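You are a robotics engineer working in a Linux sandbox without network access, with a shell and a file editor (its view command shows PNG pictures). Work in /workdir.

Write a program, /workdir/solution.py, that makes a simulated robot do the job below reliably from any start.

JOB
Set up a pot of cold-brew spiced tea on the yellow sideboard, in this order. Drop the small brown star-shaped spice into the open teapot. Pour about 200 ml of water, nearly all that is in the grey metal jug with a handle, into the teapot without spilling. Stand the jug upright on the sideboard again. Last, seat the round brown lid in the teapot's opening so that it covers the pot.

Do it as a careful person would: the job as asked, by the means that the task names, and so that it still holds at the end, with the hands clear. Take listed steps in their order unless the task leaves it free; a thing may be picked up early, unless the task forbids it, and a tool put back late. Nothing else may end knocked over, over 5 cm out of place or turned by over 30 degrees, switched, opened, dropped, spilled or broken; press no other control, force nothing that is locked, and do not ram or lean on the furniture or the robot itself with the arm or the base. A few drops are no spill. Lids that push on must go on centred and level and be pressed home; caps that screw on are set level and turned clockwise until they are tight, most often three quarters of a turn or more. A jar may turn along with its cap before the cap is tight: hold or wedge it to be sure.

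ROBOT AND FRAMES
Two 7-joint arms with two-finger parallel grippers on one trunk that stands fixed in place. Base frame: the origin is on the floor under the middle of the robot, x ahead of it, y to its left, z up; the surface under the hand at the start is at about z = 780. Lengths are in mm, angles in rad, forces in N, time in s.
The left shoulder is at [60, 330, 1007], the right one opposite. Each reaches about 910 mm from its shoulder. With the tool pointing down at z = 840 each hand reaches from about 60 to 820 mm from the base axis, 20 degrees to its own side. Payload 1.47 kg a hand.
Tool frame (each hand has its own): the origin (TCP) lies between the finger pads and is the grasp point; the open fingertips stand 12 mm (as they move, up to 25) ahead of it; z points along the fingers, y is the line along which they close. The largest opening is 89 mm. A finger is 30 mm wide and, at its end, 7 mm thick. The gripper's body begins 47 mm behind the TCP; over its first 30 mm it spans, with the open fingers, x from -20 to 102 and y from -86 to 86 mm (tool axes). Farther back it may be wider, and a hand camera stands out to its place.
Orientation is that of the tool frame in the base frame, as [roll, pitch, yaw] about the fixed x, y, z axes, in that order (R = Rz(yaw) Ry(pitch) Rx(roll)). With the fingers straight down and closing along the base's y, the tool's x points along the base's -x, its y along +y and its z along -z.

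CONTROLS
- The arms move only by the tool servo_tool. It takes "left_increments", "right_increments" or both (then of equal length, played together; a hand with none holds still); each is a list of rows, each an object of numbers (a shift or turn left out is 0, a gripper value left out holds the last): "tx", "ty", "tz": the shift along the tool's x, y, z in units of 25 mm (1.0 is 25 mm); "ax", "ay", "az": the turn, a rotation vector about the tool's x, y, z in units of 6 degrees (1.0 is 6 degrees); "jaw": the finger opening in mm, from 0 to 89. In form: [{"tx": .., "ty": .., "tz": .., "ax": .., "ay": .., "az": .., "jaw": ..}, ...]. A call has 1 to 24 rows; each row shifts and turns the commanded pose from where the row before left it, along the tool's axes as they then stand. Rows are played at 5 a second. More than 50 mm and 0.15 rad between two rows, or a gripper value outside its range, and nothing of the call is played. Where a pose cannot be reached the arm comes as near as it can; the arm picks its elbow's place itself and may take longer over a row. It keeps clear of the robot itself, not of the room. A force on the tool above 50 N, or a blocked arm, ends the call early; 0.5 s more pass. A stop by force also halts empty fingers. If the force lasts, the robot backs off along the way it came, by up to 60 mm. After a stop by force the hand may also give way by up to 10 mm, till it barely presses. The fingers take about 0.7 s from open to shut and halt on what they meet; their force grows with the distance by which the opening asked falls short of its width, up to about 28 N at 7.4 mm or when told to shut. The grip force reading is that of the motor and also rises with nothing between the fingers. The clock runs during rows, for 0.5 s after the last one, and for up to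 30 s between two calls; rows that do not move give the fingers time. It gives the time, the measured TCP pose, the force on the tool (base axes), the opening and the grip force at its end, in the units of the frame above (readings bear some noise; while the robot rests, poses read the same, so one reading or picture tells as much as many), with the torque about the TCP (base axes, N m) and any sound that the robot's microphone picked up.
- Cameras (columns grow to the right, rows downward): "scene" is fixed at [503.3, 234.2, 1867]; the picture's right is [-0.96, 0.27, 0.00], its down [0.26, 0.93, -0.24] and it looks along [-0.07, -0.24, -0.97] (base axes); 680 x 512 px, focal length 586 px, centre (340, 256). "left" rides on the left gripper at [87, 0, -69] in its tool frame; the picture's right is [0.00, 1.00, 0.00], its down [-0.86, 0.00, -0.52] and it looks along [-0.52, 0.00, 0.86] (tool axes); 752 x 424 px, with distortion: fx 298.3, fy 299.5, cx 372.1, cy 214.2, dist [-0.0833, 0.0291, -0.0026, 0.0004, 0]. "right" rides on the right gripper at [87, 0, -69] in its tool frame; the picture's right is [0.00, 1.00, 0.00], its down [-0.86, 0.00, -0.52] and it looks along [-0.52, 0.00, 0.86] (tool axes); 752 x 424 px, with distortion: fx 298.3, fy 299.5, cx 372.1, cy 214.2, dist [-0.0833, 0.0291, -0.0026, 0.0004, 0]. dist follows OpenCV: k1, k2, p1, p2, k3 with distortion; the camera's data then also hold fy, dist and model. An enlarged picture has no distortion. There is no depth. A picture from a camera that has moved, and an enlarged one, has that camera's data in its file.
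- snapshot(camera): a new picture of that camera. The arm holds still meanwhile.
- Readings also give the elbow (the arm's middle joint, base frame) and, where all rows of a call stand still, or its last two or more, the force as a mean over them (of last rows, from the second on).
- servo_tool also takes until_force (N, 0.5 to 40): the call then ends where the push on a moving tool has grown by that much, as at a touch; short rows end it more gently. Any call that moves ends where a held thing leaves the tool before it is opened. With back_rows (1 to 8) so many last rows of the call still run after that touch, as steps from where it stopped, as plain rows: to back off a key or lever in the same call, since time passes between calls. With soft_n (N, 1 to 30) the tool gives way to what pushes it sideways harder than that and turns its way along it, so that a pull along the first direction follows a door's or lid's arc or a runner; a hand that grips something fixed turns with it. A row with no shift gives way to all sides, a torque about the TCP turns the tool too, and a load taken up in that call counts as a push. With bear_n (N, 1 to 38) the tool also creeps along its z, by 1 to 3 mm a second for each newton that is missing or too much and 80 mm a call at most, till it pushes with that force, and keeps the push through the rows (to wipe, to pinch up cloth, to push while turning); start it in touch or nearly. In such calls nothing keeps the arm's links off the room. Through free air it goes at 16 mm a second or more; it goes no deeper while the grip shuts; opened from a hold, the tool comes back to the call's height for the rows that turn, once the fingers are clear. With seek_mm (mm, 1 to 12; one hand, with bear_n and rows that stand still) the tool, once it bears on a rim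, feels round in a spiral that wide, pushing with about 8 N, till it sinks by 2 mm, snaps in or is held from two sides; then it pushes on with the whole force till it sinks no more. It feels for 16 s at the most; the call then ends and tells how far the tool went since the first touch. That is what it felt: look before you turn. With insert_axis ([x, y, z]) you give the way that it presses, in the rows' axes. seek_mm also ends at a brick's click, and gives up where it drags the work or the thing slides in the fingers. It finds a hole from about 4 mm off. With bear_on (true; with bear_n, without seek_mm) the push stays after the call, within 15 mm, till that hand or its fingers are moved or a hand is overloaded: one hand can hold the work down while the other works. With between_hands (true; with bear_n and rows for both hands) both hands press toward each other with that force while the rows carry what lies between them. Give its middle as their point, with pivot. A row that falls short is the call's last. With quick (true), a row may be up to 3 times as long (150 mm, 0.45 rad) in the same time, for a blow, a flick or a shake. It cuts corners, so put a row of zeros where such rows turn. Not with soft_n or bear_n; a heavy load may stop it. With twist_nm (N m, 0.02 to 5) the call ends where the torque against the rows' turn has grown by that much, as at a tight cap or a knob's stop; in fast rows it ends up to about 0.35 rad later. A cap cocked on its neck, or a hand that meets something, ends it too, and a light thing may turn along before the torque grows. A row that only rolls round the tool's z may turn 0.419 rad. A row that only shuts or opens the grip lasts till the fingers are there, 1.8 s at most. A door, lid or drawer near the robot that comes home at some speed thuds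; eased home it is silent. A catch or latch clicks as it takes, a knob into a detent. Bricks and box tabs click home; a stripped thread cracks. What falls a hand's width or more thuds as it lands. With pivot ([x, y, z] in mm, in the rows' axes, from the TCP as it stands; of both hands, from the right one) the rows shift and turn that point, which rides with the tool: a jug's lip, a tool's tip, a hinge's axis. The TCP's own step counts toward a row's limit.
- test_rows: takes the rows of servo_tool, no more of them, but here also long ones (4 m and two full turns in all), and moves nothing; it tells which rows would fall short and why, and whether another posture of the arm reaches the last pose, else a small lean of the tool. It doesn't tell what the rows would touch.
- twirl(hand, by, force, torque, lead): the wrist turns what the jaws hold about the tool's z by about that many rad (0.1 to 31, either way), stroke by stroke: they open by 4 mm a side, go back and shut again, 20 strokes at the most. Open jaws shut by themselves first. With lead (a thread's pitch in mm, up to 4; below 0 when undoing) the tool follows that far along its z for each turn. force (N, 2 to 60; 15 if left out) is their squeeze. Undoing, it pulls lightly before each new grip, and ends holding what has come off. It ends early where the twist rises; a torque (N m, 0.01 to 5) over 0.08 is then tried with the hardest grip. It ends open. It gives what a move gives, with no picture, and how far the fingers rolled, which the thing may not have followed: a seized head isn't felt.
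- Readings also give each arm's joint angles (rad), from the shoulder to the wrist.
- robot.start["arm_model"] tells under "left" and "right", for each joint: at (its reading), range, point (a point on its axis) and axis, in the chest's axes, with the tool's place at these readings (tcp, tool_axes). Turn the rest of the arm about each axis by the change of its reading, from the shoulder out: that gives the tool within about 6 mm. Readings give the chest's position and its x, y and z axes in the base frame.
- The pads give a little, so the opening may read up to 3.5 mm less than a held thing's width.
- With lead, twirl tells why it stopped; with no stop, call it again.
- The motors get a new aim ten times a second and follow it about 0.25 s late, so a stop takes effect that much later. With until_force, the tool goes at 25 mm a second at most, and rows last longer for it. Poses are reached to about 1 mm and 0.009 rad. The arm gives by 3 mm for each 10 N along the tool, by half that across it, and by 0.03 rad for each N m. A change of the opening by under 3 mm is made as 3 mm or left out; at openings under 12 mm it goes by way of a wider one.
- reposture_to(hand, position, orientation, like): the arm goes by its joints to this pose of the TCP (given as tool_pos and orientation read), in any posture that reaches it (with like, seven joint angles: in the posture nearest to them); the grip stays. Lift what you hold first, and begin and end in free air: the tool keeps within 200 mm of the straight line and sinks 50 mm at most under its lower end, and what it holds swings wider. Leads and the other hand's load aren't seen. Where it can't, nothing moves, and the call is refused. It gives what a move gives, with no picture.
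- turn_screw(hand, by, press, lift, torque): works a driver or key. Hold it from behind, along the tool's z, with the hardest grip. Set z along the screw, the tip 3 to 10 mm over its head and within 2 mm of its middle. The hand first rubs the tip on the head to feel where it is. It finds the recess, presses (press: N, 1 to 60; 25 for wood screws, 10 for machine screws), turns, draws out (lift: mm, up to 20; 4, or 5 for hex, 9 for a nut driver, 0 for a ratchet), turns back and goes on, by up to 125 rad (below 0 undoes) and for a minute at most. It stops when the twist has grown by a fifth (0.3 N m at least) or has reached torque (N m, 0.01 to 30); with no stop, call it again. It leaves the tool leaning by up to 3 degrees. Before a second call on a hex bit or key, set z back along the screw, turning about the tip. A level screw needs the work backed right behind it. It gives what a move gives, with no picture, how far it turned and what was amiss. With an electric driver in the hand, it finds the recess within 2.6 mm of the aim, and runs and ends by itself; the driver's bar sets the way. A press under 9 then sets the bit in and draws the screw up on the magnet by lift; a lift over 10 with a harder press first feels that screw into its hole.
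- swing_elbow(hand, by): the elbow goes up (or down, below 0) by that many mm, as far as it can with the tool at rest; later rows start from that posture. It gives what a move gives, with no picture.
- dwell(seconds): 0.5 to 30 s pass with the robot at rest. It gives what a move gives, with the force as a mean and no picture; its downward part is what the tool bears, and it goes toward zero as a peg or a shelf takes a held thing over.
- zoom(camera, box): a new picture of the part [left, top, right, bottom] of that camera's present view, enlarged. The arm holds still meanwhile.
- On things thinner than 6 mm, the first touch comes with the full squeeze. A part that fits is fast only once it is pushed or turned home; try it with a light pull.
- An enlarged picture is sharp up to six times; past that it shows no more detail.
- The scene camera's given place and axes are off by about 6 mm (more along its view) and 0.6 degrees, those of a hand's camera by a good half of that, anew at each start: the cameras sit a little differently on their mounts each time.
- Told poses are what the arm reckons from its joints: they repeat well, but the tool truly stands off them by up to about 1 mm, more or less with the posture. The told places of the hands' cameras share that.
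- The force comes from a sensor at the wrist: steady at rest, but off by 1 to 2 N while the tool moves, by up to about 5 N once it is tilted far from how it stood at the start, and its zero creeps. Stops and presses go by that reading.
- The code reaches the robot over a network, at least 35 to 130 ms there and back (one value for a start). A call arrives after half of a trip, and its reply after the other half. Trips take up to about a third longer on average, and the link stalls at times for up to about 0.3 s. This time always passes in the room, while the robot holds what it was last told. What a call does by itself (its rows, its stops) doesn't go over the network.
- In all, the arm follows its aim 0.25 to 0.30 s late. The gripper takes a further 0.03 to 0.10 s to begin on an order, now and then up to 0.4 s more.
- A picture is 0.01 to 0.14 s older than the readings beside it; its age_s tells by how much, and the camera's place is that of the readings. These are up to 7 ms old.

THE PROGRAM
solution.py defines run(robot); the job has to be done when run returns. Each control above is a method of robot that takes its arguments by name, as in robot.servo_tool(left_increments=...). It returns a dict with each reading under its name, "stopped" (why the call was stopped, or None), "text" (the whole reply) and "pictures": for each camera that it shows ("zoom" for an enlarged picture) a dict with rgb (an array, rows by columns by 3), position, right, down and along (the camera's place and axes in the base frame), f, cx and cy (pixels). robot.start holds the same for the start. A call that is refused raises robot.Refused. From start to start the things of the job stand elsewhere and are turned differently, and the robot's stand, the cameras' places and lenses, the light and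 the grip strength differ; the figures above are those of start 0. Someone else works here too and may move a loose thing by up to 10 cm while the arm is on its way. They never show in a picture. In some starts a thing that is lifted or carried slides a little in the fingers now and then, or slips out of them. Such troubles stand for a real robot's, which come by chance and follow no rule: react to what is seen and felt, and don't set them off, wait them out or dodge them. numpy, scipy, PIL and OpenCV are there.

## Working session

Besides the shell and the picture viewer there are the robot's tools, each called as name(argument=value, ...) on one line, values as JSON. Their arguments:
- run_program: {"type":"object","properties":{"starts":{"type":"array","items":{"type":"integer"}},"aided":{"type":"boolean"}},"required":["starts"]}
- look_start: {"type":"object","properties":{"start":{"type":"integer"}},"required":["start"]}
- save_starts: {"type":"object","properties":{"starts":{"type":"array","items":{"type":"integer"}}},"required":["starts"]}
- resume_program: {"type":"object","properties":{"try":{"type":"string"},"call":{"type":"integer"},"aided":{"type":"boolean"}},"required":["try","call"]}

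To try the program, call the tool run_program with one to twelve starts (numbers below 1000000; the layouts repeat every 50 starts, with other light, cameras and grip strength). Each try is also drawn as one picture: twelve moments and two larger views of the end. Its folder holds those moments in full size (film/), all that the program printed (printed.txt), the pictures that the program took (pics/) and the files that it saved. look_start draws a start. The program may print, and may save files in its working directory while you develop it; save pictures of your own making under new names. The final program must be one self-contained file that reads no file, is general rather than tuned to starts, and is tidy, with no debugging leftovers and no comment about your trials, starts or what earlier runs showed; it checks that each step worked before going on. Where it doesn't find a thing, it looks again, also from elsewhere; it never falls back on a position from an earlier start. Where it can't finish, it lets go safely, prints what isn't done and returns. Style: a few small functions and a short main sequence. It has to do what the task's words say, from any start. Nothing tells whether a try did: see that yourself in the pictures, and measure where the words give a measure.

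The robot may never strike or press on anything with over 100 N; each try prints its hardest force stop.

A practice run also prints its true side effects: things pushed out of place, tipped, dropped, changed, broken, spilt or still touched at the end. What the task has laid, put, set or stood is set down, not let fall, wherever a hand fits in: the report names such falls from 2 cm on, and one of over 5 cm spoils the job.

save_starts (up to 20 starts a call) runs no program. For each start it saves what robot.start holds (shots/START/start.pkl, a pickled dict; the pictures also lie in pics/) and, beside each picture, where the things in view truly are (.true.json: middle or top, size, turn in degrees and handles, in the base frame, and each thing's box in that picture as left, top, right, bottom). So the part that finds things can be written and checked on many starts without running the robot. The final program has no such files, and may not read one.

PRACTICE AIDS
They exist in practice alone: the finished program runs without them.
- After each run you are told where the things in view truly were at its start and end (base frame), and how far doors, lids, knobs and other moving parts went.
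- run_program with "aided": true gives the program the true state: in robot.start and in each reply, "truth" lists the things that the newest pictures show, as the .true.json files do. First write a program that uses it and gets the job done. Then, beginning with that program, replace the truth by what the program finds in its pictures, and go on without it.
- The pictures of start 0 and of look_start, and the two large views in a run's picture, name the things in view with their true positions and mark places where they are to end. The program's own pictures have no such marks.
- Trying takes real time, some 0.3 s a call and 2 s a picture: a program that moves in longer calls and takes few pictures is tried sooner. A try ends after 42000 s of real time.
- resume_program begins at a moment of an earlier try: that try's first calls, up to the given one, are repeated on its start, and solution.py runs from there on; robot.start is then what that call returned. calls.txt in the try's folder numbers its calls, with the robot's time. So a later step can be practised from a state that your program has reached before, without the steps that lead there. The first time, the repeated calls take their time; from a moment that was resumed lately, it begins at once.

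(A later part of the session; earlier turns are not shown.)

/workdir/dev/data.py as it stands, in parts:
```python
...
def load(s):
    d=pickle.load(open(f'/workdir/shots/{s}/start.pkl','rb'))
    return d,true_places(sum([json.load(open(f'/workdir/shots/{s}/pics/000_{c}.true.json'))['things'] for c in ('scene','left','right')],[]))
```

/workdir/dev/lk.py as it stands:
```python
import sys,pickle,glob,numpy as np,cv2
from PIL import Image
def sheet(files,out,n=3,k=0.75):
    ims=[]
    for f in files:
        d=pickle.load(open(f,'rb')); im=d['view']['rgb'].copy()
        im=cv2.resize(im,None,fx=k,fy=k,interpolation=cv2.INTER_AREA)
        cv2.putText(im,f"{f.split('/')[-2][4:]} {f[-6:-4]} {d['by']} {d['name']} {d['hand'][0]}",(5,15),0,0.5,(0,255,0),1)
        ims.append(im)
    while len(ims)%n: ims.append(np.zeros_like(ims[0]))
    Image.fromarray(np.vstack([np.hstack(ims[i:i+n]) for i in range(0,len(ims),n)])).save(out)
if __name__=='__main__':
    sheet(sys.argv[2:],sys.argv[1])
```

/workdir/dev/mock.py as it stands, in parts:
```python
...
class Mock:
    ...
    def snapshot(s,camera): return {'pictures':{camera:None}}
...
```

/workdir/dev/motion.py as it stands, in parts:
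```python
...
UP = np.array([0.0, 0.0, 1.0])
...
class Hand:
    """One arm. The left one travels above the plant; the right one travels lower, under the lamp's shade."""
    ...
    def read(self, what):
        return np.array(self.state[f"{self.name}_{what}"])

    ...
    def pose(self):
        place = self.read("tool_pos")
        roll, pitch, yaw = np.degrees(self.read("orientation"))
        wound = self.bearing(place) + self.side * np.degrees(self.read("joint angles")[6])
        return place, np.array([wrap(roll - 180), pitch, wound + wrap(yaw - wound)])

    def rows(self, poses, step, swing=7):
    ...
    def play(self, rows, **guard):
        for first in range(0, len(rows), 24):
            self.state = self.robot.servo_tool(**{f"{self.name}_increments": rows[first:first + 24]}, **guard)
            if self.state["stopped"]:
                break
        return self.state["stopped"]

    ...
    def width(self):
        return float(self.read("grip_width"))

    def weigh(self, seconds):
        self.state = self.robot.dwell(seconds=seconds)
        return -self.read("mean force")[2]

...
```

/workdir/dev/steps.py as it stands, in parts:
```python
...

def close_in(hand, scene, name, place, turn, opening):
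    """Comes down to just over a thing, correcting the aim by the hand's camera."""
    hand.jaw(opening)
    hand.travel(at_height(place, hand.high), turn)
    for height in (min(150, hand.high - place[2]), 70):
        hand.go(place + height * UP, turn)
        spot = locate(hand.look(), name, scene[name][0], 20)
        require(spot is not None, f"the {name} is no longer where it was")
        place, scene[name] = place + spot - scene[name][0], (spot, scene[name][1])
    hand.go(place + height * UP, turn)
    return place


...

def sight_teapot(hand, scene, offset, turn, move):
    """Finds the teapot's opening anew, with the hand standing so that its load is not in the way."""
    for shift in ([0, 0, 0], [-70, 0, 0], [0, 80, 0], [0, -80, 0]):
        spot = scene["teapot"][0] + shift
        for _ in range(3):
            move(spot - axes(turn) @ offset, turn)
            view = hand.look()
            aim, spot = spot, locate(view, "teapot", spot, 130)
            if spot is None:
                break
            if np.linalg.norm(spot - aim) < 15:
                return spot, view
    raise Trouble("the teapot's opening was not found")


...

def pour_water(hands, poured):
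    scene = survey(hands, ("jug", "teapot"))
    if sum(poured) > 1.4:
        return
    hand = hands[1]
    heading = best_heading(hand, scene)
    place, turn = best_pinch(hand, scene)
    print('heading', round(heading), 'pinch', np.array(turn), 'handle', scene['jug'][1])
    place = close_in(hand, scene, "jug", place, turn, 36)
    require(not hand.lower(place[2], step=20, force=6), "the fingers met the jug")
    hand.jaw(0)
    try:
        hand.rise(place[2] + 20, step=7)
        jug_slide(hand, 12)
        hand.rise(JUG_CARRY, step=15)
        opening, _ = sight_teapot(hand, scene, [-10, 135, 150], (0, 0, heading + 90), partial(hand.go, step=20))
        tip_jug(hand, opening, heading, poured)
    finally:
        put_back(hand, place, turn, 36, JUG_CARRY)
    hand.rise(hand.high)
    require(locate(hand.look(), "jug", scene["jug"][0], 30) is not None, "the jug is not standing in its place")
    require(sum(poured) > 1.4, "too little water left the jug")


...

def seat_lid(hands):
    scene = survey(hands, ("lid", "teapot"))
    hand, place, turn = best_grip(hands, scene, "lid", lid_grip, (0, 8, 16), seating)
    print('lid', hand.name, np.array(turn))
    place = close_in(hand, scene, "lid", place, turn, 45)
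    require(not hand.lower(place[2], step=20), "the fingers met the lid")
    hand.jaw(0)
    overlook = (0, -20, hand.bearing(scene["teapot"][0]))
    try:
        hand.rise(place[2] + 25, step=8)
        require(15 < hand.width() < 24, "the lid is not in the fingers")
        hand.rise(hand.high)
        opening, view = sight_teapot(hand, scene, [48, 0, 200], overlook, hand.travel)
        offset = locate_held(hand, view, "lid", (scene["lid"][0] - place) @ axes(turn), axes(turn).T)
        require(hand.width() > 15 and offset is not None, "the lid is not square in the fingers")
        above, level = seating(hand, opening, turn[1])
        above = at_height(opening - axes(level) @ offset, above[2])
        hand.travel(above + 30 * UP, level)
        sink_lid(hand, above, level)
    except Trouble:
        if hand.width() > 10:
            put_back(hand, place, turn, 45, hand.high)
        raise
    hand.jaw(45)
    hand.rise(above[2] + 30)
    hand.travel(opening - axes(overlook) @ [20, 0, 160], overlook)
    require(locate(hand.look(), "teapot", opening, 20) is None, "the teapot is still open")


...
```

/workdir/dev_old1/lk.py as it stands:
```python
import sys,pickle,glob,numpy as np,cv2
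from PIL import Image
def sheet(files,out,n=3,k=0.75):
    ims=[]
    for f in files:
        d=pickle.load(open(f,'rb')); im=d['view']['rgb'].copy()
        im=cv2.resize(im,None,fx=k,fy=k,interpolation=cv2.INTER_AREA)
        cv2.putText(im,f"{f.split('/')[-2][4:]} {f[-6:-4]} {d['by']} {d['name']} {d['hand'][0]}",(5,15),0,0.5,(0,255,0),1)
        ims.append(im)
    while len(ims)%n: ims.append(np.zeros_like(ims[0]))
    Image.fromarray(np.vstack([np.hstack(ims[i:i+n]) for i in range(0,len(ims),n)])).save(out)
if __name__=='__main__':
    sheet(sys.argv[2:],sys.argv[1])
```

```bash
cd /workdir; cat > dev/exp_lift.py <<'E'

def run(robot):
    hand = Hand.__new__(Hand); hand.robot, hand.name, hand.state, hand.side = robot, 'right', robot.start, -1
    hand.shoulder = np.array([60, -330, 1007.])
    def show(tag):
        r = robot.snapshot(camera='right'); T = {t['name']: t for t in r['truth']}; j = T.get('pewter jug')
        print(tag, hand.state['t'], hand.pose()[0], 'w', hand.width(), hand.read('gripper_force'), hand.read('contact_force'), j and (j['centre'], j['tilt']), hand.state['stopped'], hand.state.get('sound'))
    show('start')
    for k in range(16):
        p, t = hand.pose()
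        hand.play(hand.rows([(p + 6 * UP, t)], 7))
        show(k)
        if hand.state['stopped']: break
    hand.weigh(1); show('later')
np.set_printoptions(precision=1, suppress=True, linewidth=200)
E
cat dev/motion.py dev/exp_lift.py > solution.py
```

```text
(no output)
```

resume_program(try="031_start77", call=58, aided=true)

```text
start 77: the program ran to its end; ended at 104 s after 35 calls; force stops 0; side effects: pewter jug is still touched; picture: runs/033_start77/film.png
truly, at the start (base frame, mm): star anise middle [457.0, -44.0, 784.0], turned 80.0 degrees; teapot middle [627.0, -3.0, 839.0], turned 134.0 degrees; pewter jug middle [388.0, 77.0, 850.0], turned -179.0 degrees; yellow sideboard top top [505.0, 355.0, 780.0], turned -90.0 degrees; teapot lid middle [309.0, 214.0, 800.0], turned 122.0 degrees; right buffet lamp middle [510.0, -320.0, 1180.0], turned -180.0 degrees; parsley plant middle [450.0, 380.0, 889.0], turned -90.0 degrees
truly, at the end (base frame, mm): star anise middle [639.0, -20.0, 792.0], turned 72.0 degrees; teapot middle [627.0, -3.0, 839.0], turned 134.0 degrees; pewter jug middle [391.0, 77.0, 946.0], turned -175.0 degrees; yellow sideboard top top [505.0, 355.0, 780.0], turned -90.0 degrees; teapot lid middle [309.0, 214.0, 800.0], turned 122.0 degrees; parsley plant middle [450.0, 380.0, 889.0], turned -90.0 degrees; yellow sideboard linen drawer middle [412.0, 355.0, 664.0], slid to 0.0 (shut 0.0, open 323.0); fruit bowl middle [430.0, 600.0, 816.0], turned -90.0 degrees
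truly, parts that move: yellow sideboard linen drawer slides from 0 (shut) to 323 (open) mm: 0 at the start, 0 to 0 on the way, 0 at the end
start 86.7 [397.2 111.4 898.2] w 11.2 28.1 [ 0.5 -1.2  0. ] ([391.0, 76.0, 850.0], 0) None None
0 87.7 [396.9 111.2 901.2] w 11.2 27.8 [-0.3 -0.4 -7. ] ([391.0, 76.0, 853.0], 0) None None
1 88.6 [396.8 112.  910.1] w 11.2 28.0 [-0.4 -0.2 -6.6] ([390.0, 77.0, 862.0], 0) None None
2 89.6 [396.6 112.1 916.5] w 11.2 27.8 [-0.3 -0.2 -7.2] ([390.0, 77.0, 868.0], 0) None None
3 90.6 [396.7 112.  921.9] w 11.2 27.9 [-0.4 -0.5 -7.5] ([390.0, 77.0, 874.0], 0) None None
4 91.6 [396.4 111.6 928. ] w 11.2 28.5 [ 0.  -0.4 -6.9] ([390.0, 77.0, 880.0], 0) None None
5 92.7 [397.2 111.4 933.9] w 11.2 28.0 [ 0.3 -0.6 -6.9] ([391.0, 76.0, 886.0], 0) None None
6 93.7 [396.9 111.5 939.9] w 11.2 27.9 [-0.6 -0.6 -7.5] ([391.0, 76.0, 892.0], 0) None None
7 94.7 [397.  111.4 946.2] w 11.2 28.2 [-0.4 -0.4 -7.1] ([391.0, 77.0, 898.0], 0) None None
8 95.7 [396.9 112.  952.8] w 11.2 27.8 [-0.1 -0.3 -7.3] ([391.0, 77.0, 904.0], 0) None None
9 96.6 [396.9 111.8 958.6] w 11.2 28.4 [-0.4 -0.1 -7. ] ([391.0, 77.0, 911.0], 0) None None
10 97.6 [396.6 111.7 964.8] w 11.2 27.5 [-0.3  0.  -7.1] ([391.0, 77.0, 917.0], 0) None None
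11 98.6 [396.8 111.6 969.8] w 11.2 27.9 [-0.1 -0.3 -7.1] ([391.0, 77.0, 922.0], 0) None None
12 99.6 [396.9 112.1 976. ] w 11.2 27.9 [ 0.  -0.1 -7.1] ([391.0, 77.0, 928.0], 0) None None
13 100.5 [397.1 112.1 982.2] w 11.2 28.1 [-0.4 -0.3 -7. ] ([391.0, 77.0, 934.0], 0) None None
14 101.5 [396.7 112.  988.1] w 11.2 28.4 [-0.1 -0.5 -7. ] ([391.0, 77.0, 940.0], 0) None None
15 102.5 [396.7 111.9 994.8] w 11.2 27.4 [-0.3 -0.3 -7.3] ([391.0, 77.0, 947.0], 0) None None
later 104.3 [396.7 111.8 994.6] w 11.2 28.1 [-0.3 -0.3 -7.2] ([391.0, 77.0, 946.0], 0) None None
```

```bash
cd /workdir; grep -H "^asked" runs/*/printed.txt | cut -c6-90; grep -H "held\] star" runs/031*/printed.txt | cut -c6-130; sed -n 36,62p runs/031_start78/calls.txt | tr '\n' ';'; grep -il "broke\|crush" runs/*/* 2>/dev/null | head
```

```text
026_start1/printed.txt:asked 29 30.9 3.5
026_start2/printed.txt:asked 26 28.9 7.4
026_start3/printed.txt:asked 26 29.3 7.4
026_start5/printed.txt:asked 29 30.9 6.3
026_start6/printed.txt:asked 29 31.3 2.9
026_start8/printed.txt:asked 29 31.2 3.1
027_start54/printed.txt:asked 26 28.8 7.0
027_start57/printed.txt:asked 29 30.8 3.3
027_start59/printed.txt:asked 26 28.3 9.1
027_start60/printed.txt:asked 29 31.3 3.9
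027_start61/printed.txt:asked 26 28.8 5.0
027_start63/printed.txt:asked 26 29.1 6.1
027_start64/printed.txt:asked 29 30.7 3.9
027_start65/printed.txt:asked 29 30.5 2.3
027_start66/printed.txt:asked 29 30.8 5.6
027_start68/printed.txt:asked 29 31.1 2.7
027_start69/printed.txt:asked 26 28.8 6.2
027_start70/printed.txt:asked 29 30.4 2.8
027_start70/printed.txt:asked 26 28.8 5.3
028_start65/printed.txt:asked 26 29.7 7.8
031_start50/printed.txt:   [held] star [ 4.2 -1.  20.3] tilt 28 turn [ -0.1 -19.8] w 31.1 t 40.8
031_start62/printed.txt:   [held] star [ 1.  -0.1 20.9] tilt 20 turn [  0.2 -19.8] w 30.4 t 39.1
031_start67/printed.txt:   [held] star [ 0.5 -1.2 19.5] tilt 164 turn [  0.1 -19.8] w 30.5 t 80.2
031_start71/printed.txt:   [held] star [ 0.8 -0.1 19.3] tilt 20 turn [  0.1 -20.2] w 28.9 t 45.1
031_start72/printed.txt:   [held] star [-0.  -0.5 19.1] tilt 20 turn [  0.1 -20.2] w 30.4 t 41.8
031_start73/printed.txt:   [held] star [ 0.7 -0.3 18.8] tilt 20 turn [ -0.1 -19.8] w 30.4 t 37.3
031_start74/printed.txt:   [held] star [ 6.8  0.3 22.4] tilt 36 turn [ -0.1 -20.1] w 28.6 t 43.5
031_start75/printed.txt:   [held] star [-0.7 -1.3 20.3] tilt 20 turn [  0.2 -20. ] w 30.4 t 42.4
031_start76/printed.txt:   [held] star [10.7 -0.4 21.2] tilt 44 turn [  0.2 -19.6] w 30.4 t 41.3
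031_start77/printed.txt:   [held] star [ 0.2  0.3 18.8] tilt 22 turn [  0.1 -20.2] w 28.4 t 41.9
031_start78/printed.txt:   [held] star [ 1.1  0.3 19.2] tilt 159 turn [ -0.1 -20.1] w 28.7 t 142.0
031_start79/printed.txt:   [held] star [ 9.8  0.7 21.3] tilt 43 turn [  0.1 -19.8] w 28.4 t 42.8
36 53.9 s reposture_to;37 54.9 s servo_tool;38 55.0 s snapshot;39 56.4 s servo_tool;40 56.4 s snapshot;41 57.2 s servo_tool;42 60.1 s servo_tool;43 62.3 s servo_tool;44 63.1 s servo_tool;45 64.1 s servo_tool;46 65.4 s servo_tool;47 66.7 s servo_tool;48 68.0 s servo_tool;49 69.4 s servo_tool;50 70.6 s servo_tool;51 71.5 s servo_tool;52 73.1 s servo_tool;53 75.9 s reposture_to;54 76.7 s servo_tool;55 78.4 s reposture_to;56 78.5 s snapshot;57 80.1 s reposture_to;58 81.4 s servo_tool;59 83.2 s reposture_to;60 83.3 s snapshot;61 85.0 s reposture_to;62 86.3 s servo_tool;
```

```bash
cd /workdir; python3 dev/lk.py /tmp/a.png runs/031_start78/look0[2-3].pkl runs/031_start78/look0[6-7].pkl runs/031_start78/look1[5-6].pkl; ls runs/031_start78/pics | head -5; grep -l "jaw" runs/0{04,05,06,07,08,09,10,11,12,13,14}*/printed.txt; cat runs/011_start0/printed.txt | head -40 | cut -c1-170
```

```text
000_left.json
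000_left.png
000_right.json
000_right.png
000_scene.json
Traceback (most recent call last):
  File "solution.py", line 309, in run
    step(hands, survey(hands))
                ~~~~~~^^^^^^^
  File "solution.py", line 132, in survey
    views.append(hand.look())
                 ~~~~~~~~~^^
  File "solution.py", line 342, in look
    pickle.dump(dict(view=view, true=dict(TRUE), seen=list(now), hand=self.name, pose=self.pose(), width=float(self.read('grip_width')), by=f.f_code.co_name,
                                                                                      ~~~~~~~~~^^
  File "solution.py", line 53, in pose
    place = self.read("tool_pos")
  File "solution.py", line 42, in read
    return np.array(self.state[f"{self.name}_{what}"])
                    ~~~~~~~~~~^^^^^^^^^^^^^^^^^^^^^^^
KeyError: 'left_tool_pos'
```

View /tmp/a.png

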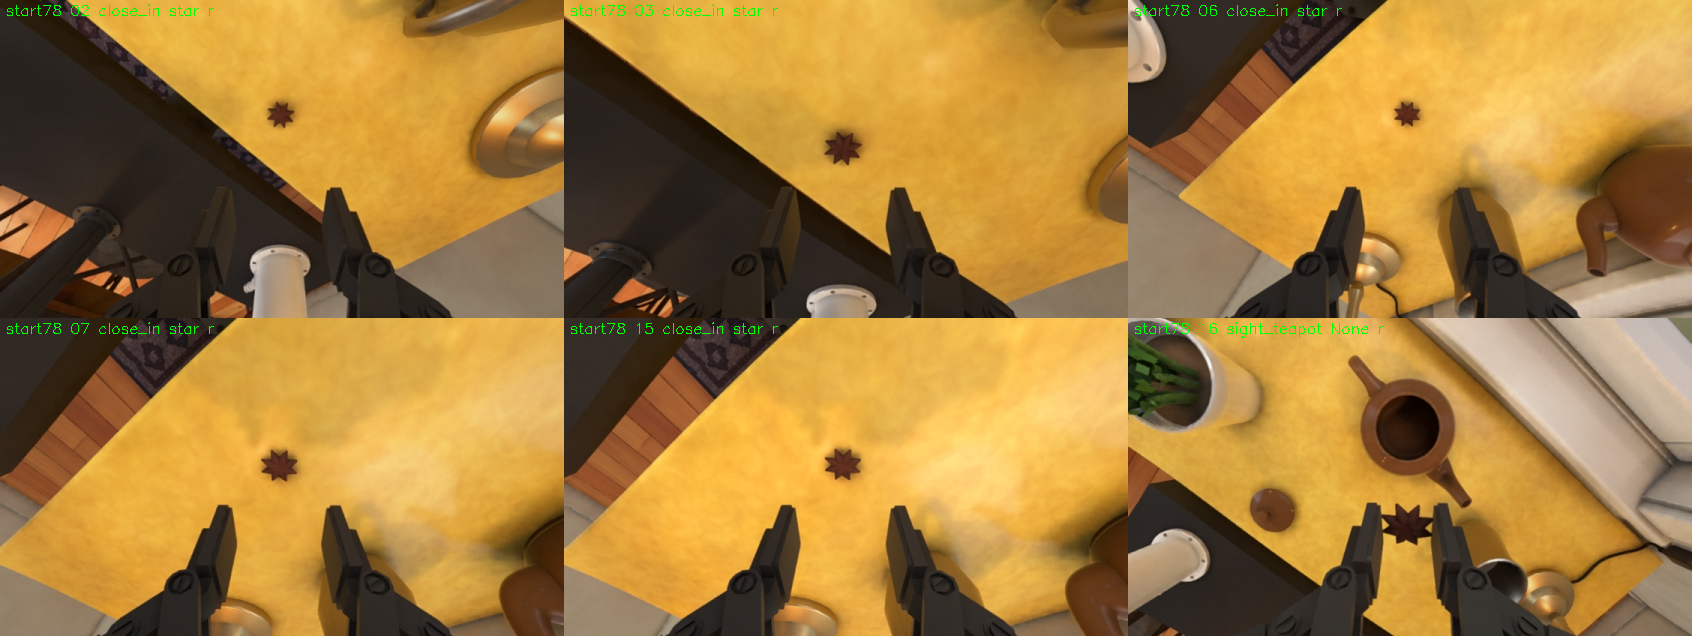

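```bash
cd /workdir; grep -l "12\.9" runs/*/printed.txt; grep -B12 -A12 "12\.9" runs/00[3-9]*/printed.txt runs/01[0-7]*/printed.txt | cut -c1-200 | head -70
```

```text
runs/008_start1/printed.txt
runs/009_start12/printed.txt
runs/016_start0/printed.txt
runs/031_start74/printed.txt
runs/008_start1/printed.txt-0 [-0.01, -0.11, -7.14] [0.23, -0.13, -0.02] 10.7 [403.0, -108.0, 871.0] 179.0 1 [800.0, 943.0] None [  57.1    0.1  -23.4  124.8    0.2   54.6 -123.2]
runs/008_start1/printed.txt-20 [0.56, -0.34, -6.24] [0.07, 0.02, 0.01] 10.7 [419.0, -72.0, 880.0] 178.0 20 [789.0, 970.0] None [  57.    -8.1  -25.1  135.1   13.7   36.9 -135.2]
runs/008_start1/printed.txt-40 [0.51, -0.53, -5.89] [-0.14, 0.1, 0.05] 10.7 [435.0, -33.0, 885.0] 174.0 40 [785.0, 984.0] None [  72.7  -13.   -38.8  142.9   46.    19.1 -165. ]
runs/008_start1/printed.txt-60 [0.86, -0.61, -5.38] [-0.39, 0.2, 0.12] 10.7 [453.0, 7.0, 898.0] 168.0 61 [801.0, 995.0] None [ 115.7  -46.6  -77.1  149.9   36.   -12.2 -174.7]
runs/008_start1/printed.txt-p45 [237, 0, 472, 236] (512, 680, 3) {'position': array([ 576.1,  332. , 1808.2]), 'right': array([-1. ,  0.3,  0. ]), 'down': array([ 0.3,  0.9, -0.2]), 'along': array([-0
runs/008_start1/printed.txt-0 [0.27, -0.19, -6.66] [0.24, -0.09, -0.01] 10.7 [404.0, -109.0, 881.0] 179.0 1 [809.0, 952.0] None [  73.5   -0.8  -39.8  123.9    0.    56.  -123.3]
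runs/008_start1/printed.txt-released [0.2, -0.15, -0.43] [0.02, 0.01, -0.02] 29.6 [404.0, -109.0, 850.0] 179.0 0 [780.0, 921.0] None [  72.1   -3.9  -37.4  118.1   -2.6   65.  -121.1]
runs/008_start1/printed.txt-right go [441.9 -72.  908. ] err [ 1.5 -0.3 -0.4] [0.2 0.1 0.1] q [  70.     5.8  -36.   120.9    1.5   57.6 -126. ] F [-0.2, 0.1, -0.5] t 82.1
runs/008_start1/printed.txt-gripped 38 -4 [0.11, -2.78, 0.46] [0.05, -0.05, 0.02] 10.1 [408.0, -108.0, 851.0] -177.0 0 [780.0, 921.0] None [  70.     6.   -36.   120.6    1.2   58.1 -125.8]
runs/008_start1/printed.txt-0 [0.02, -0.42, -7.09] [0.29, -0.11, -0.02] 10.1 [407.0, -106.0, 869.0] -177.0 2 [797.0, 942.0] None [  70.     3.5  -35.6  119.7    0.1   60.3 -124.8]
runs/008_start1/printed.txt-20 [0.18, -0.44, -6.67] [0.13, -0.03, -0.01] 10.1 [422.0, -69.0, 878.0] -179.0 20 [787.0, 969.0] None [  69.    -6.8  -36.   130.4    7.2   42.7 -131. ]
runs/008_start1/printed.txt-40 [0.48, -0.09, -5.76] [-0.21, 0.1, 0.03] 10.1 [438.0, -24.0, 885.0] 177.0 40 [784.0, 985.0] None [  81.   -14.   -47.4  140.5   29.4   22.3 -151.9]
runs/008_start1/printed.txt:60 [0.81, -0.73, -5.69] [-0.36, 0.2, 0.11] 10.1 [456.0, 17.0, 900.0] 171.0 60 [801.0, 998.0] None [ 112.9  -39.1  -74.8  147.    36.7   -3.9 -171.4]
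runs/008_start1/printed.txt-p38 [235, 0, 472, 238] (512, 680, 3) {'position': array([ 576.1,  332. , 1808.2]), 'right': array([-1. ,  0.3,  0. ]), 'down': array([ 0.3,  0.9, -0.2]), 'along': array([-0
runs/008_start1/printed.txt-0 [-0.12, 0.05, -7.17] [0.22, -0.13, -0.01] 10.1 [406.0, -106.0, 880.0] -177.0 2 [807.0, 953.0] None [  77.8    2.9  -43.1  118.7   -0.5   62.3 -124.2]
runs/008_start1/printed.txt-released [-0.09, -0.37, -0.38] [0.04, -0.02, -0.01] 29.6 [409.0, -107.0, 850.0] -177.0 0 [780.0, 921.0] None [  75.9    0.   -40.9  113.1   -2.4   70.1 -123.2]
--
runs/009_start12/printed.txt-73 [-1.02, 0.79, -5.04] [-0.41, 0.31, -0.19] 11.2 [701.0, 91.0, 976.0] -36.0 74 [ 57.6  25.5 -29.8 100.5 129.7  29.5 -36.7] [633.   41.3 949.7]
runs/009_start12/printed.txt-78 [-1.1, 0.89, -4.33] [-0.39, 0.31, -0.18] 11.2 [699.0, 88.0, 971.0] -37.0 79 [ 57.7  25.  -30.7 104.4 138.9  35.2 -46.1] [631.5  40.5 938.3]
runs/009_start12/printed.txt-83 [-1.11, 0.85, -3.61] [-0.4, 0.34, -0.2] 11.2 [697.0, 87.0, 966.0] -38.0 84 [ 56.8  25.3 -30.9 108.5 145.8  43.6 -52.7] [631.6  41.1 926.1]
runs/009_start12/printed.txt-88 [-1.33, 1.06, -3.81] [-0.36, 0.32, -0.27] 11.2 [694.0, 83.0, 960.0] -40.0 89 [ 55.9  26.2 -30.7 112.4 151.5  52.1 -58.4] [631.9  40.4 914. ]
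runs/009_start12/printed.txt-93 [-1.57, 1.16, -3.07] [-0.39, 0.37, -0.28] 11.2 [692.0, 80.0, 964.0] -42.0 94 [ 56.5  27.4 -31.9 115.5 155.9  60.4 -61.2] [632.   41.9 911.4]
runs/009_start12/printed.txt-98 [-1.82, 1.44, -3.04] [-0.33, 0.35, -0.32] 11.2 [688.0, 76.0, 969.0] -43.0 99 [ 55.3  28.3 -31.2 118.1 158.9  68.3 -63.8] [632.1  40.8 910.3]
runs/009_start12/printed.txt-103 [-1.58, 1.08, -2.85] [-0.36, 0.4, -0.26] 11.2 [685.0, 72.0, 975.0] -45.0 104 [ 54.   29.7 -30.1 120.1 161.6  76.2 -65.3] [631.6  41.  911.3]
runs/009_start12/printed.txt-60 [-0.96, 0.54, -3.22] [-0.26, 0.17, -0.13] 11.2 [704.0, 94.0, 987.0] -32.0 61 [ 58.3  27.2 -28.9  93.5  91.6  21.5   0.9] [632.2  41.3 979.1]
runs/009_start12/printed.txt-right go [ 523.5 -159.6 1051. ] err [ 0.8 -0.4  1.2] [ 0.4 -0.1  0.1] q [ 68.9   4.1 -50.8  99.9   3.5  77.3  29.4] F [0.3, -0.1, -4.5] t 103.2
runs/009_start12/printed.txt-[-0.1, -0.04, -4.79]
runs/009_start12/printed.txt-right go [ 523.5 -159.6  911. ] err [-0.4 -1.3 -0.6] [-0.4  0.5  0.1] q [ 67.8  12.5 -50.4 116.3  11.3  56.7  23.8] F [-0.2, -0.2, -4.8] t 109.4
runs/009_start12/printed.txt-STOPPED stopped in row 4 (right hand): the force on the tool changed by as much as was asked; the commanded pose now lies on the row's line, as far along as the tool got
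runs/009_start12/printed.txt:right go [ 523.5 -159.6  891. ] err [-0.9 -0.8 15.9] [-0.7  0.4  0. ] q [ 67.7  12.9 -50.  116.6  11.2  56.2  24. ] F [0.1, -0.1, -4.3] t 110.8
runs/009_start12/printed.txt-right go [ 523.5 -159.6  981. ] err [-0.9  0.2  0. ] [-0.1  0.  -0. ] q [ 68.7   6.2 -50.4 109.8   5.1  66.4  28.3] F [0.1, 0.0, -0.4] t 114.1
runs/009_start12/printed.txt-[0.13, 0.04, -0.4]
--
runs/016_start0/printed.txt-32 32.0 0.0 32.0 0.1 None []
runs/016_start0/printed.txt-29 30.8 3.8 30.8 3.6 None []
runs/016_start0/printed.txt:26 30.1 12.5 30.1 12.9 None []
runs/016_start0/printed.txt-t: 46.4
runs/016_start0/printed.txt-left_tool_pos: [250.3, 330.3, 1135.8]
runs/016_start0/printed.txt-left_orientation: [3.14, -0.611, 0.0]
runs/016_start0/printed.txt-left_contact_force: [0.3, -0.1, 0.2]
runs/016_start0/printed.txt-left_mean force: [0.28, -0.07, 0.03]
runs/016_start0/printed.txt-left_wrist_torque: [0.01, 0.04, 0.01]
runs/016_start0/printed.txt-left_grip_width: 0.0
runs/016_start0/printed.txt-left_gripper_force: 18.5
runs/016_start0/printed.txt-left_joint angles: [-0.12, -1.511, 0.017, 2.635, 0.087, 1.41, -0.103]
runs/016_start0/printed.txt-left_elbow: [-227.1, 294.2, 1077.0]
runs/016_start0/printed.txt-right_tool_pos: [292.1, -199.5, 808.5]
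runs/016_start0/printed.txt-right_orientation: [-3.138, 0.14, 3.136]
runs/016_start0/printed.txt-right_contact_force: [-0.1, 0.1, -0.6]
runs/016_start0/printed.txt-right_mean force: [-0.16, 0.13, -0.56]
runs/016_start0/printed.txt-right_wrist_torque: [-0.02, -0.04, -0.01]
runs/016_start0/printed.txt-right_grip_width: 30.1
runs/016_start0/printed.txt-right_gripper_force: 12.5
runs/016_start0/printed.txt-right_joint angles: [0.684, -0.478, -0.202, 3.039, -0.361, 0.478, -2.323]
runs/016_start0/printed.txt-right_elbow: [-2.0, -395.1, 1291.0]
runs/016_start0/printed.txt-right joints allow a turn about the tool's z of: [4.363, -1.222]
runs/016_start0/printed.txt-chest position: [-0.0, 0.0, 1007.0]
runs/016_start0/printed.txt-chest axes: [[1.0, 0.0, 0.0], [0.0, 1.0, 0.0], [0.0, 0.0, 1.0]]
runs/016_start0/printed.txt:30.1 12.9 None
```

```bash
cd /workdir; python3 dev/lk.py /tmp/a.png runs/031_start{50,62,67,71,72,73}/look0[01].pkl;  python3 dev/lk.py /tmp/b.png runs/031_start{74,75,76,77,78,79}/look0[01].pkl
```

```text
(no output)
```

View /tmp/a.png

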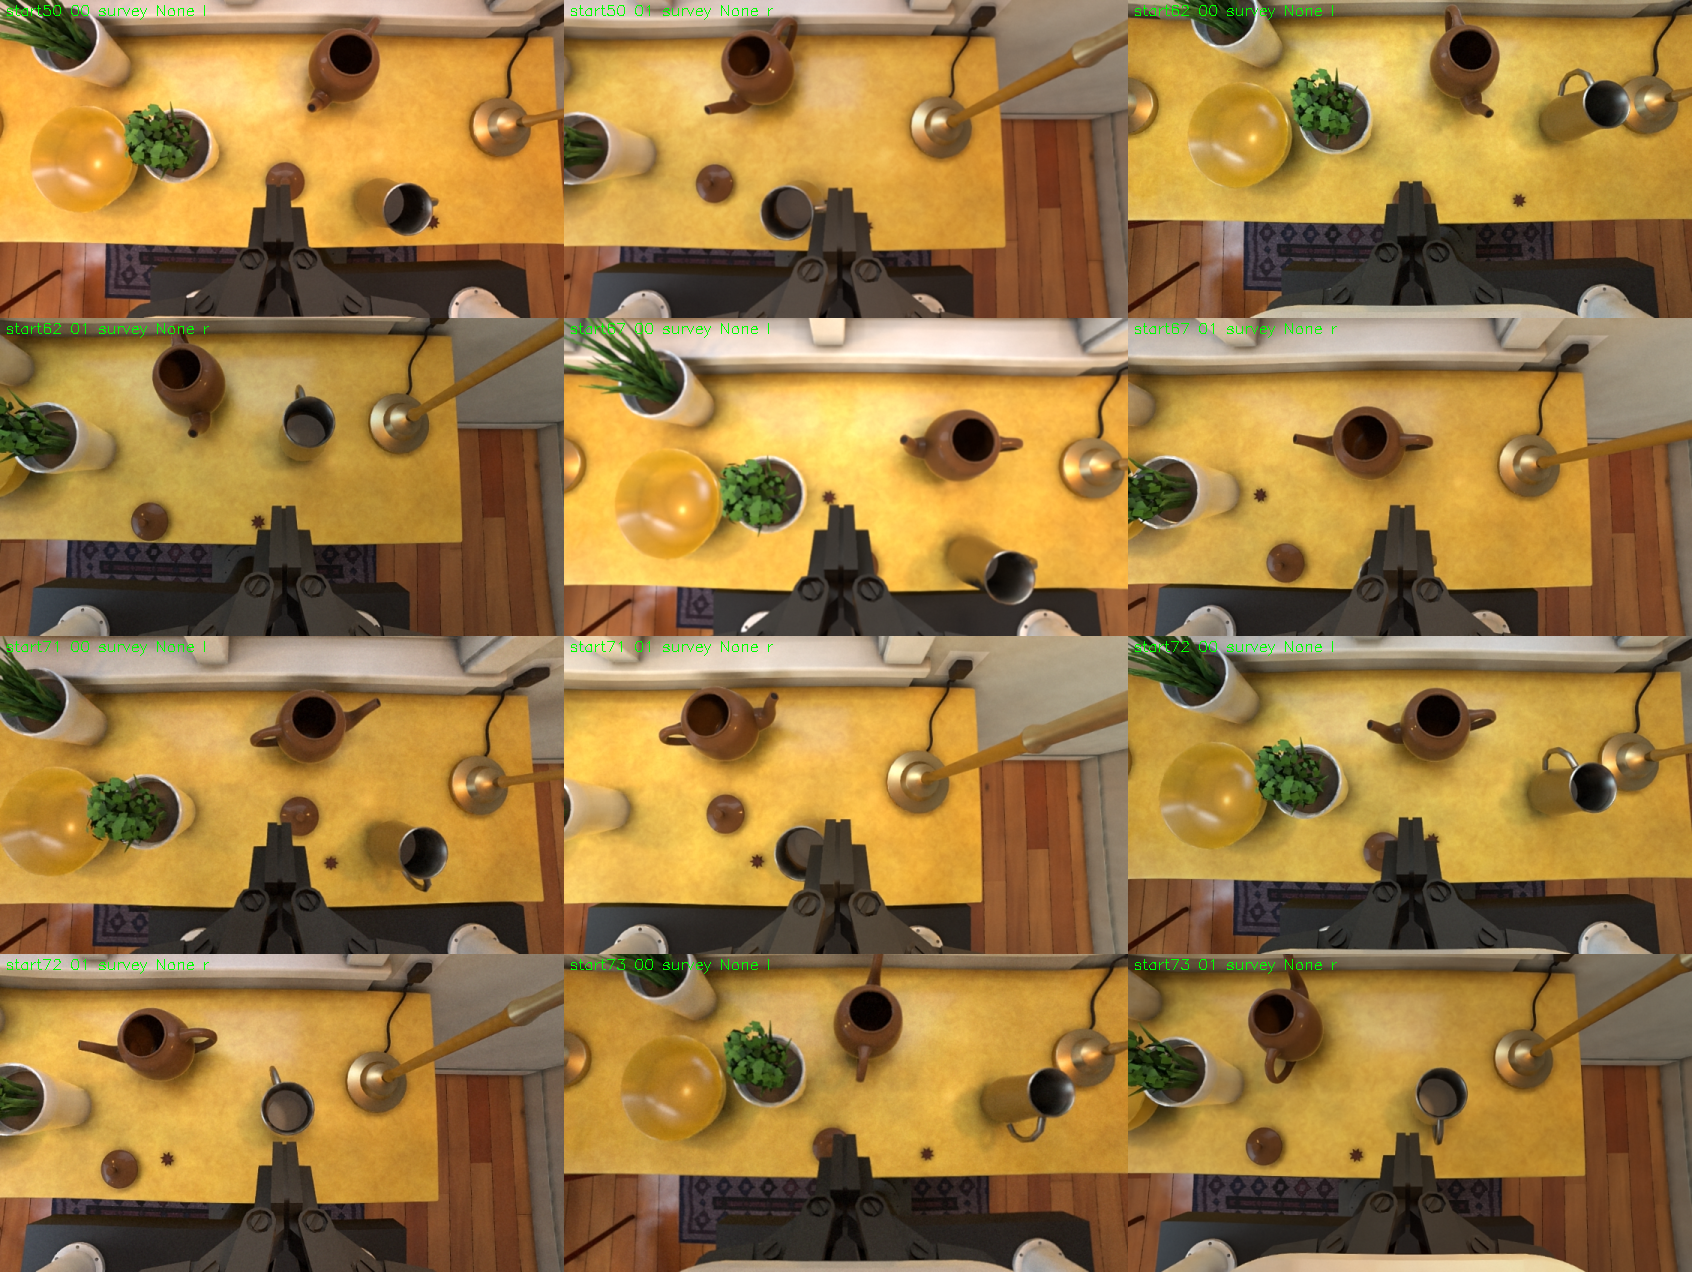

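View /tmp/b.png

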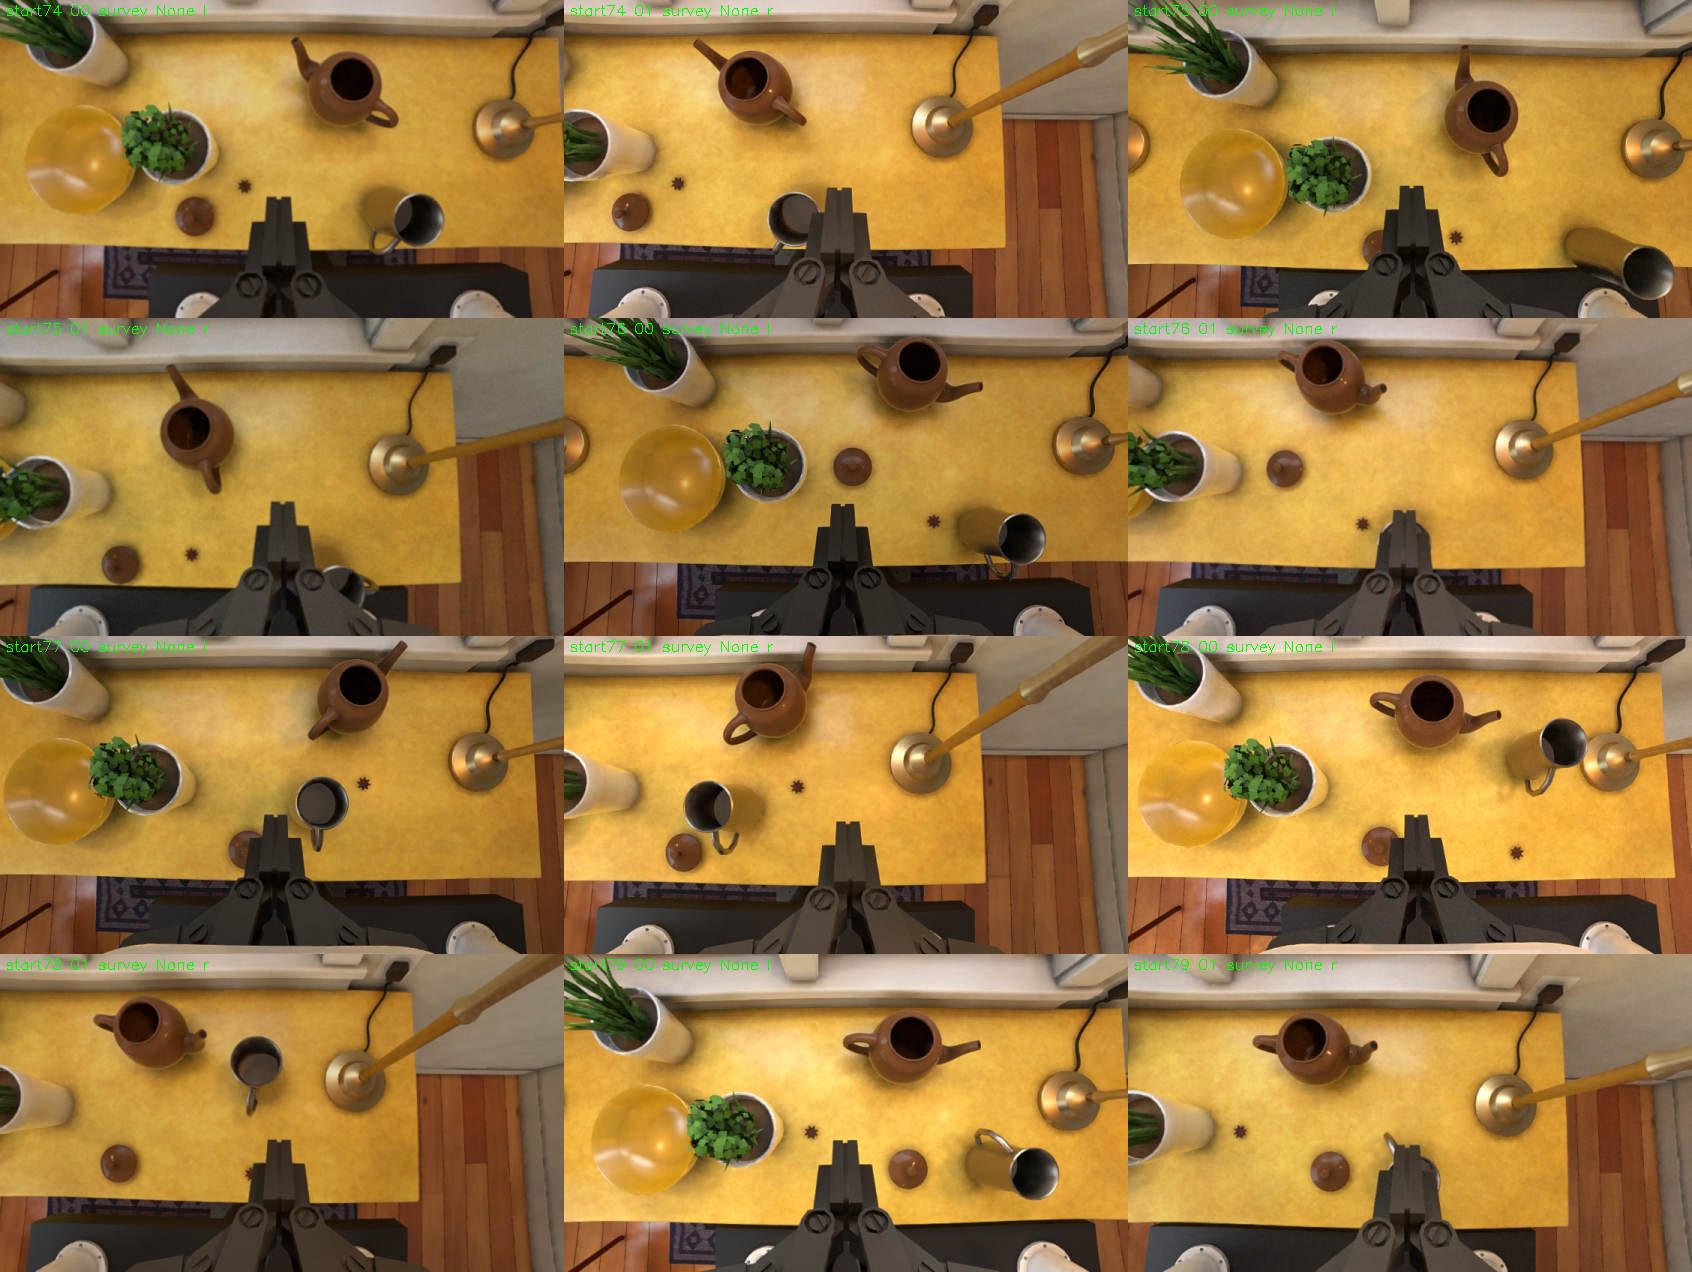

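```bash
cd /workdir; cat > dev/ds.py <<'E'
import pickle,glob,numpy as np,cv2
from PIL import Image
np.set_printoptions(precision=2,suppress=True,linewidth=200)
def looks(pattern='runs/031_*'):
    for p in pattern.split():
      for r in sorted(glob.glob('/workdir/'+p)):
        for f in sorted(glob.glob(r+'/look*.pkl')):
            d=pickle.load(open(f,'rb')); d['id']=r.split('/')[-1].replace('_start','/')+':'+f[-6:-4]; d['run']=r; yield d
def sheet(ims,out,n):
    ims=list(ims)
    while len(ims)%n: ims.append(np.zeros_like(ims[0]))
    Image.fromarray(np.vstack([np.hstack(ims[i:i+n]) for i in range(0,len(ims),n)])).save(out)
def label(im,t,y=12):
    im=np.ascontiguousarray(im); cv2.putText(im,t,(2,y),0,0.4,(0,255,0),1); return im
def proj(view,P):
    P=P-view['position']; z=P@view['along']; x=P@view['right']/z; y=P@view['down']/z
    k1,k2,p1,p2,k3=view['dist']; r=x*x+y*y; g=1+k1*r+k2*r*r+k3*r**3
    x,y=x*g+2*p1*x*y+p2*(r+2*x*x),y*g+p1*(r+2*y*y)+2*p2*x*y
    return np.stack([view['cx']+view['f']*x,view['cy']+view['fy']*y],-1).astype(np.float32)
def patch(view,c,half,step,A=np.eye(3),img=None):
    g=np.arange(-half,half+step/2,step); P=c+g[:,None,None]*A[:,0]+g[None,:,None]*A[:,1]
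    return cv2.remap(view['rgb'] if img is None else img,proj(view,P),None,cv2.INTER_LINEAR)
E
python3 - <<'E'
import sys; sys.path.insert(0,'dev')
from ds import *
D=list(looks())
print({k:(v if k!='rgb' else v.shape) for k,v in D[0]['view'].items()})
ims=[label(patch(d['view'],d['true']['teapot'][0],70,0.7),d['id']+' '+d['up'][:6]) for d in D if d['by'] in('sight_teapot','seat_lid')]
sheet(ims,'/tmp/a.png',8)
ims=[label(patch(d['view'],d['true']['jug'][0],70,0.7),d['id']) for d in D if (d['by']=='close_in' and d['name']=='jug') or d['by']=='pour_water']
sheet(ims,'/tmp/b.png',8)
E
```

```text
{'position': array([ 401. ,  149.2, 1276.6]), 'right': array([-0., -1., -0.]), 'down': array([-1.  ,  0.  , -0.07]), 'along': array([ 0.07,  0.  , -1.  ]), 'f': 298.3, 'cx': 372.1, 'cy': 214.2, 'fy': 299.5, 'dist': array([-0.08,  0.03, -0.  ,  0.  ,  0.  ]), 'model': 'radial', 'age_s': 0.045, 'rgb': (424, 752, 3)}
```

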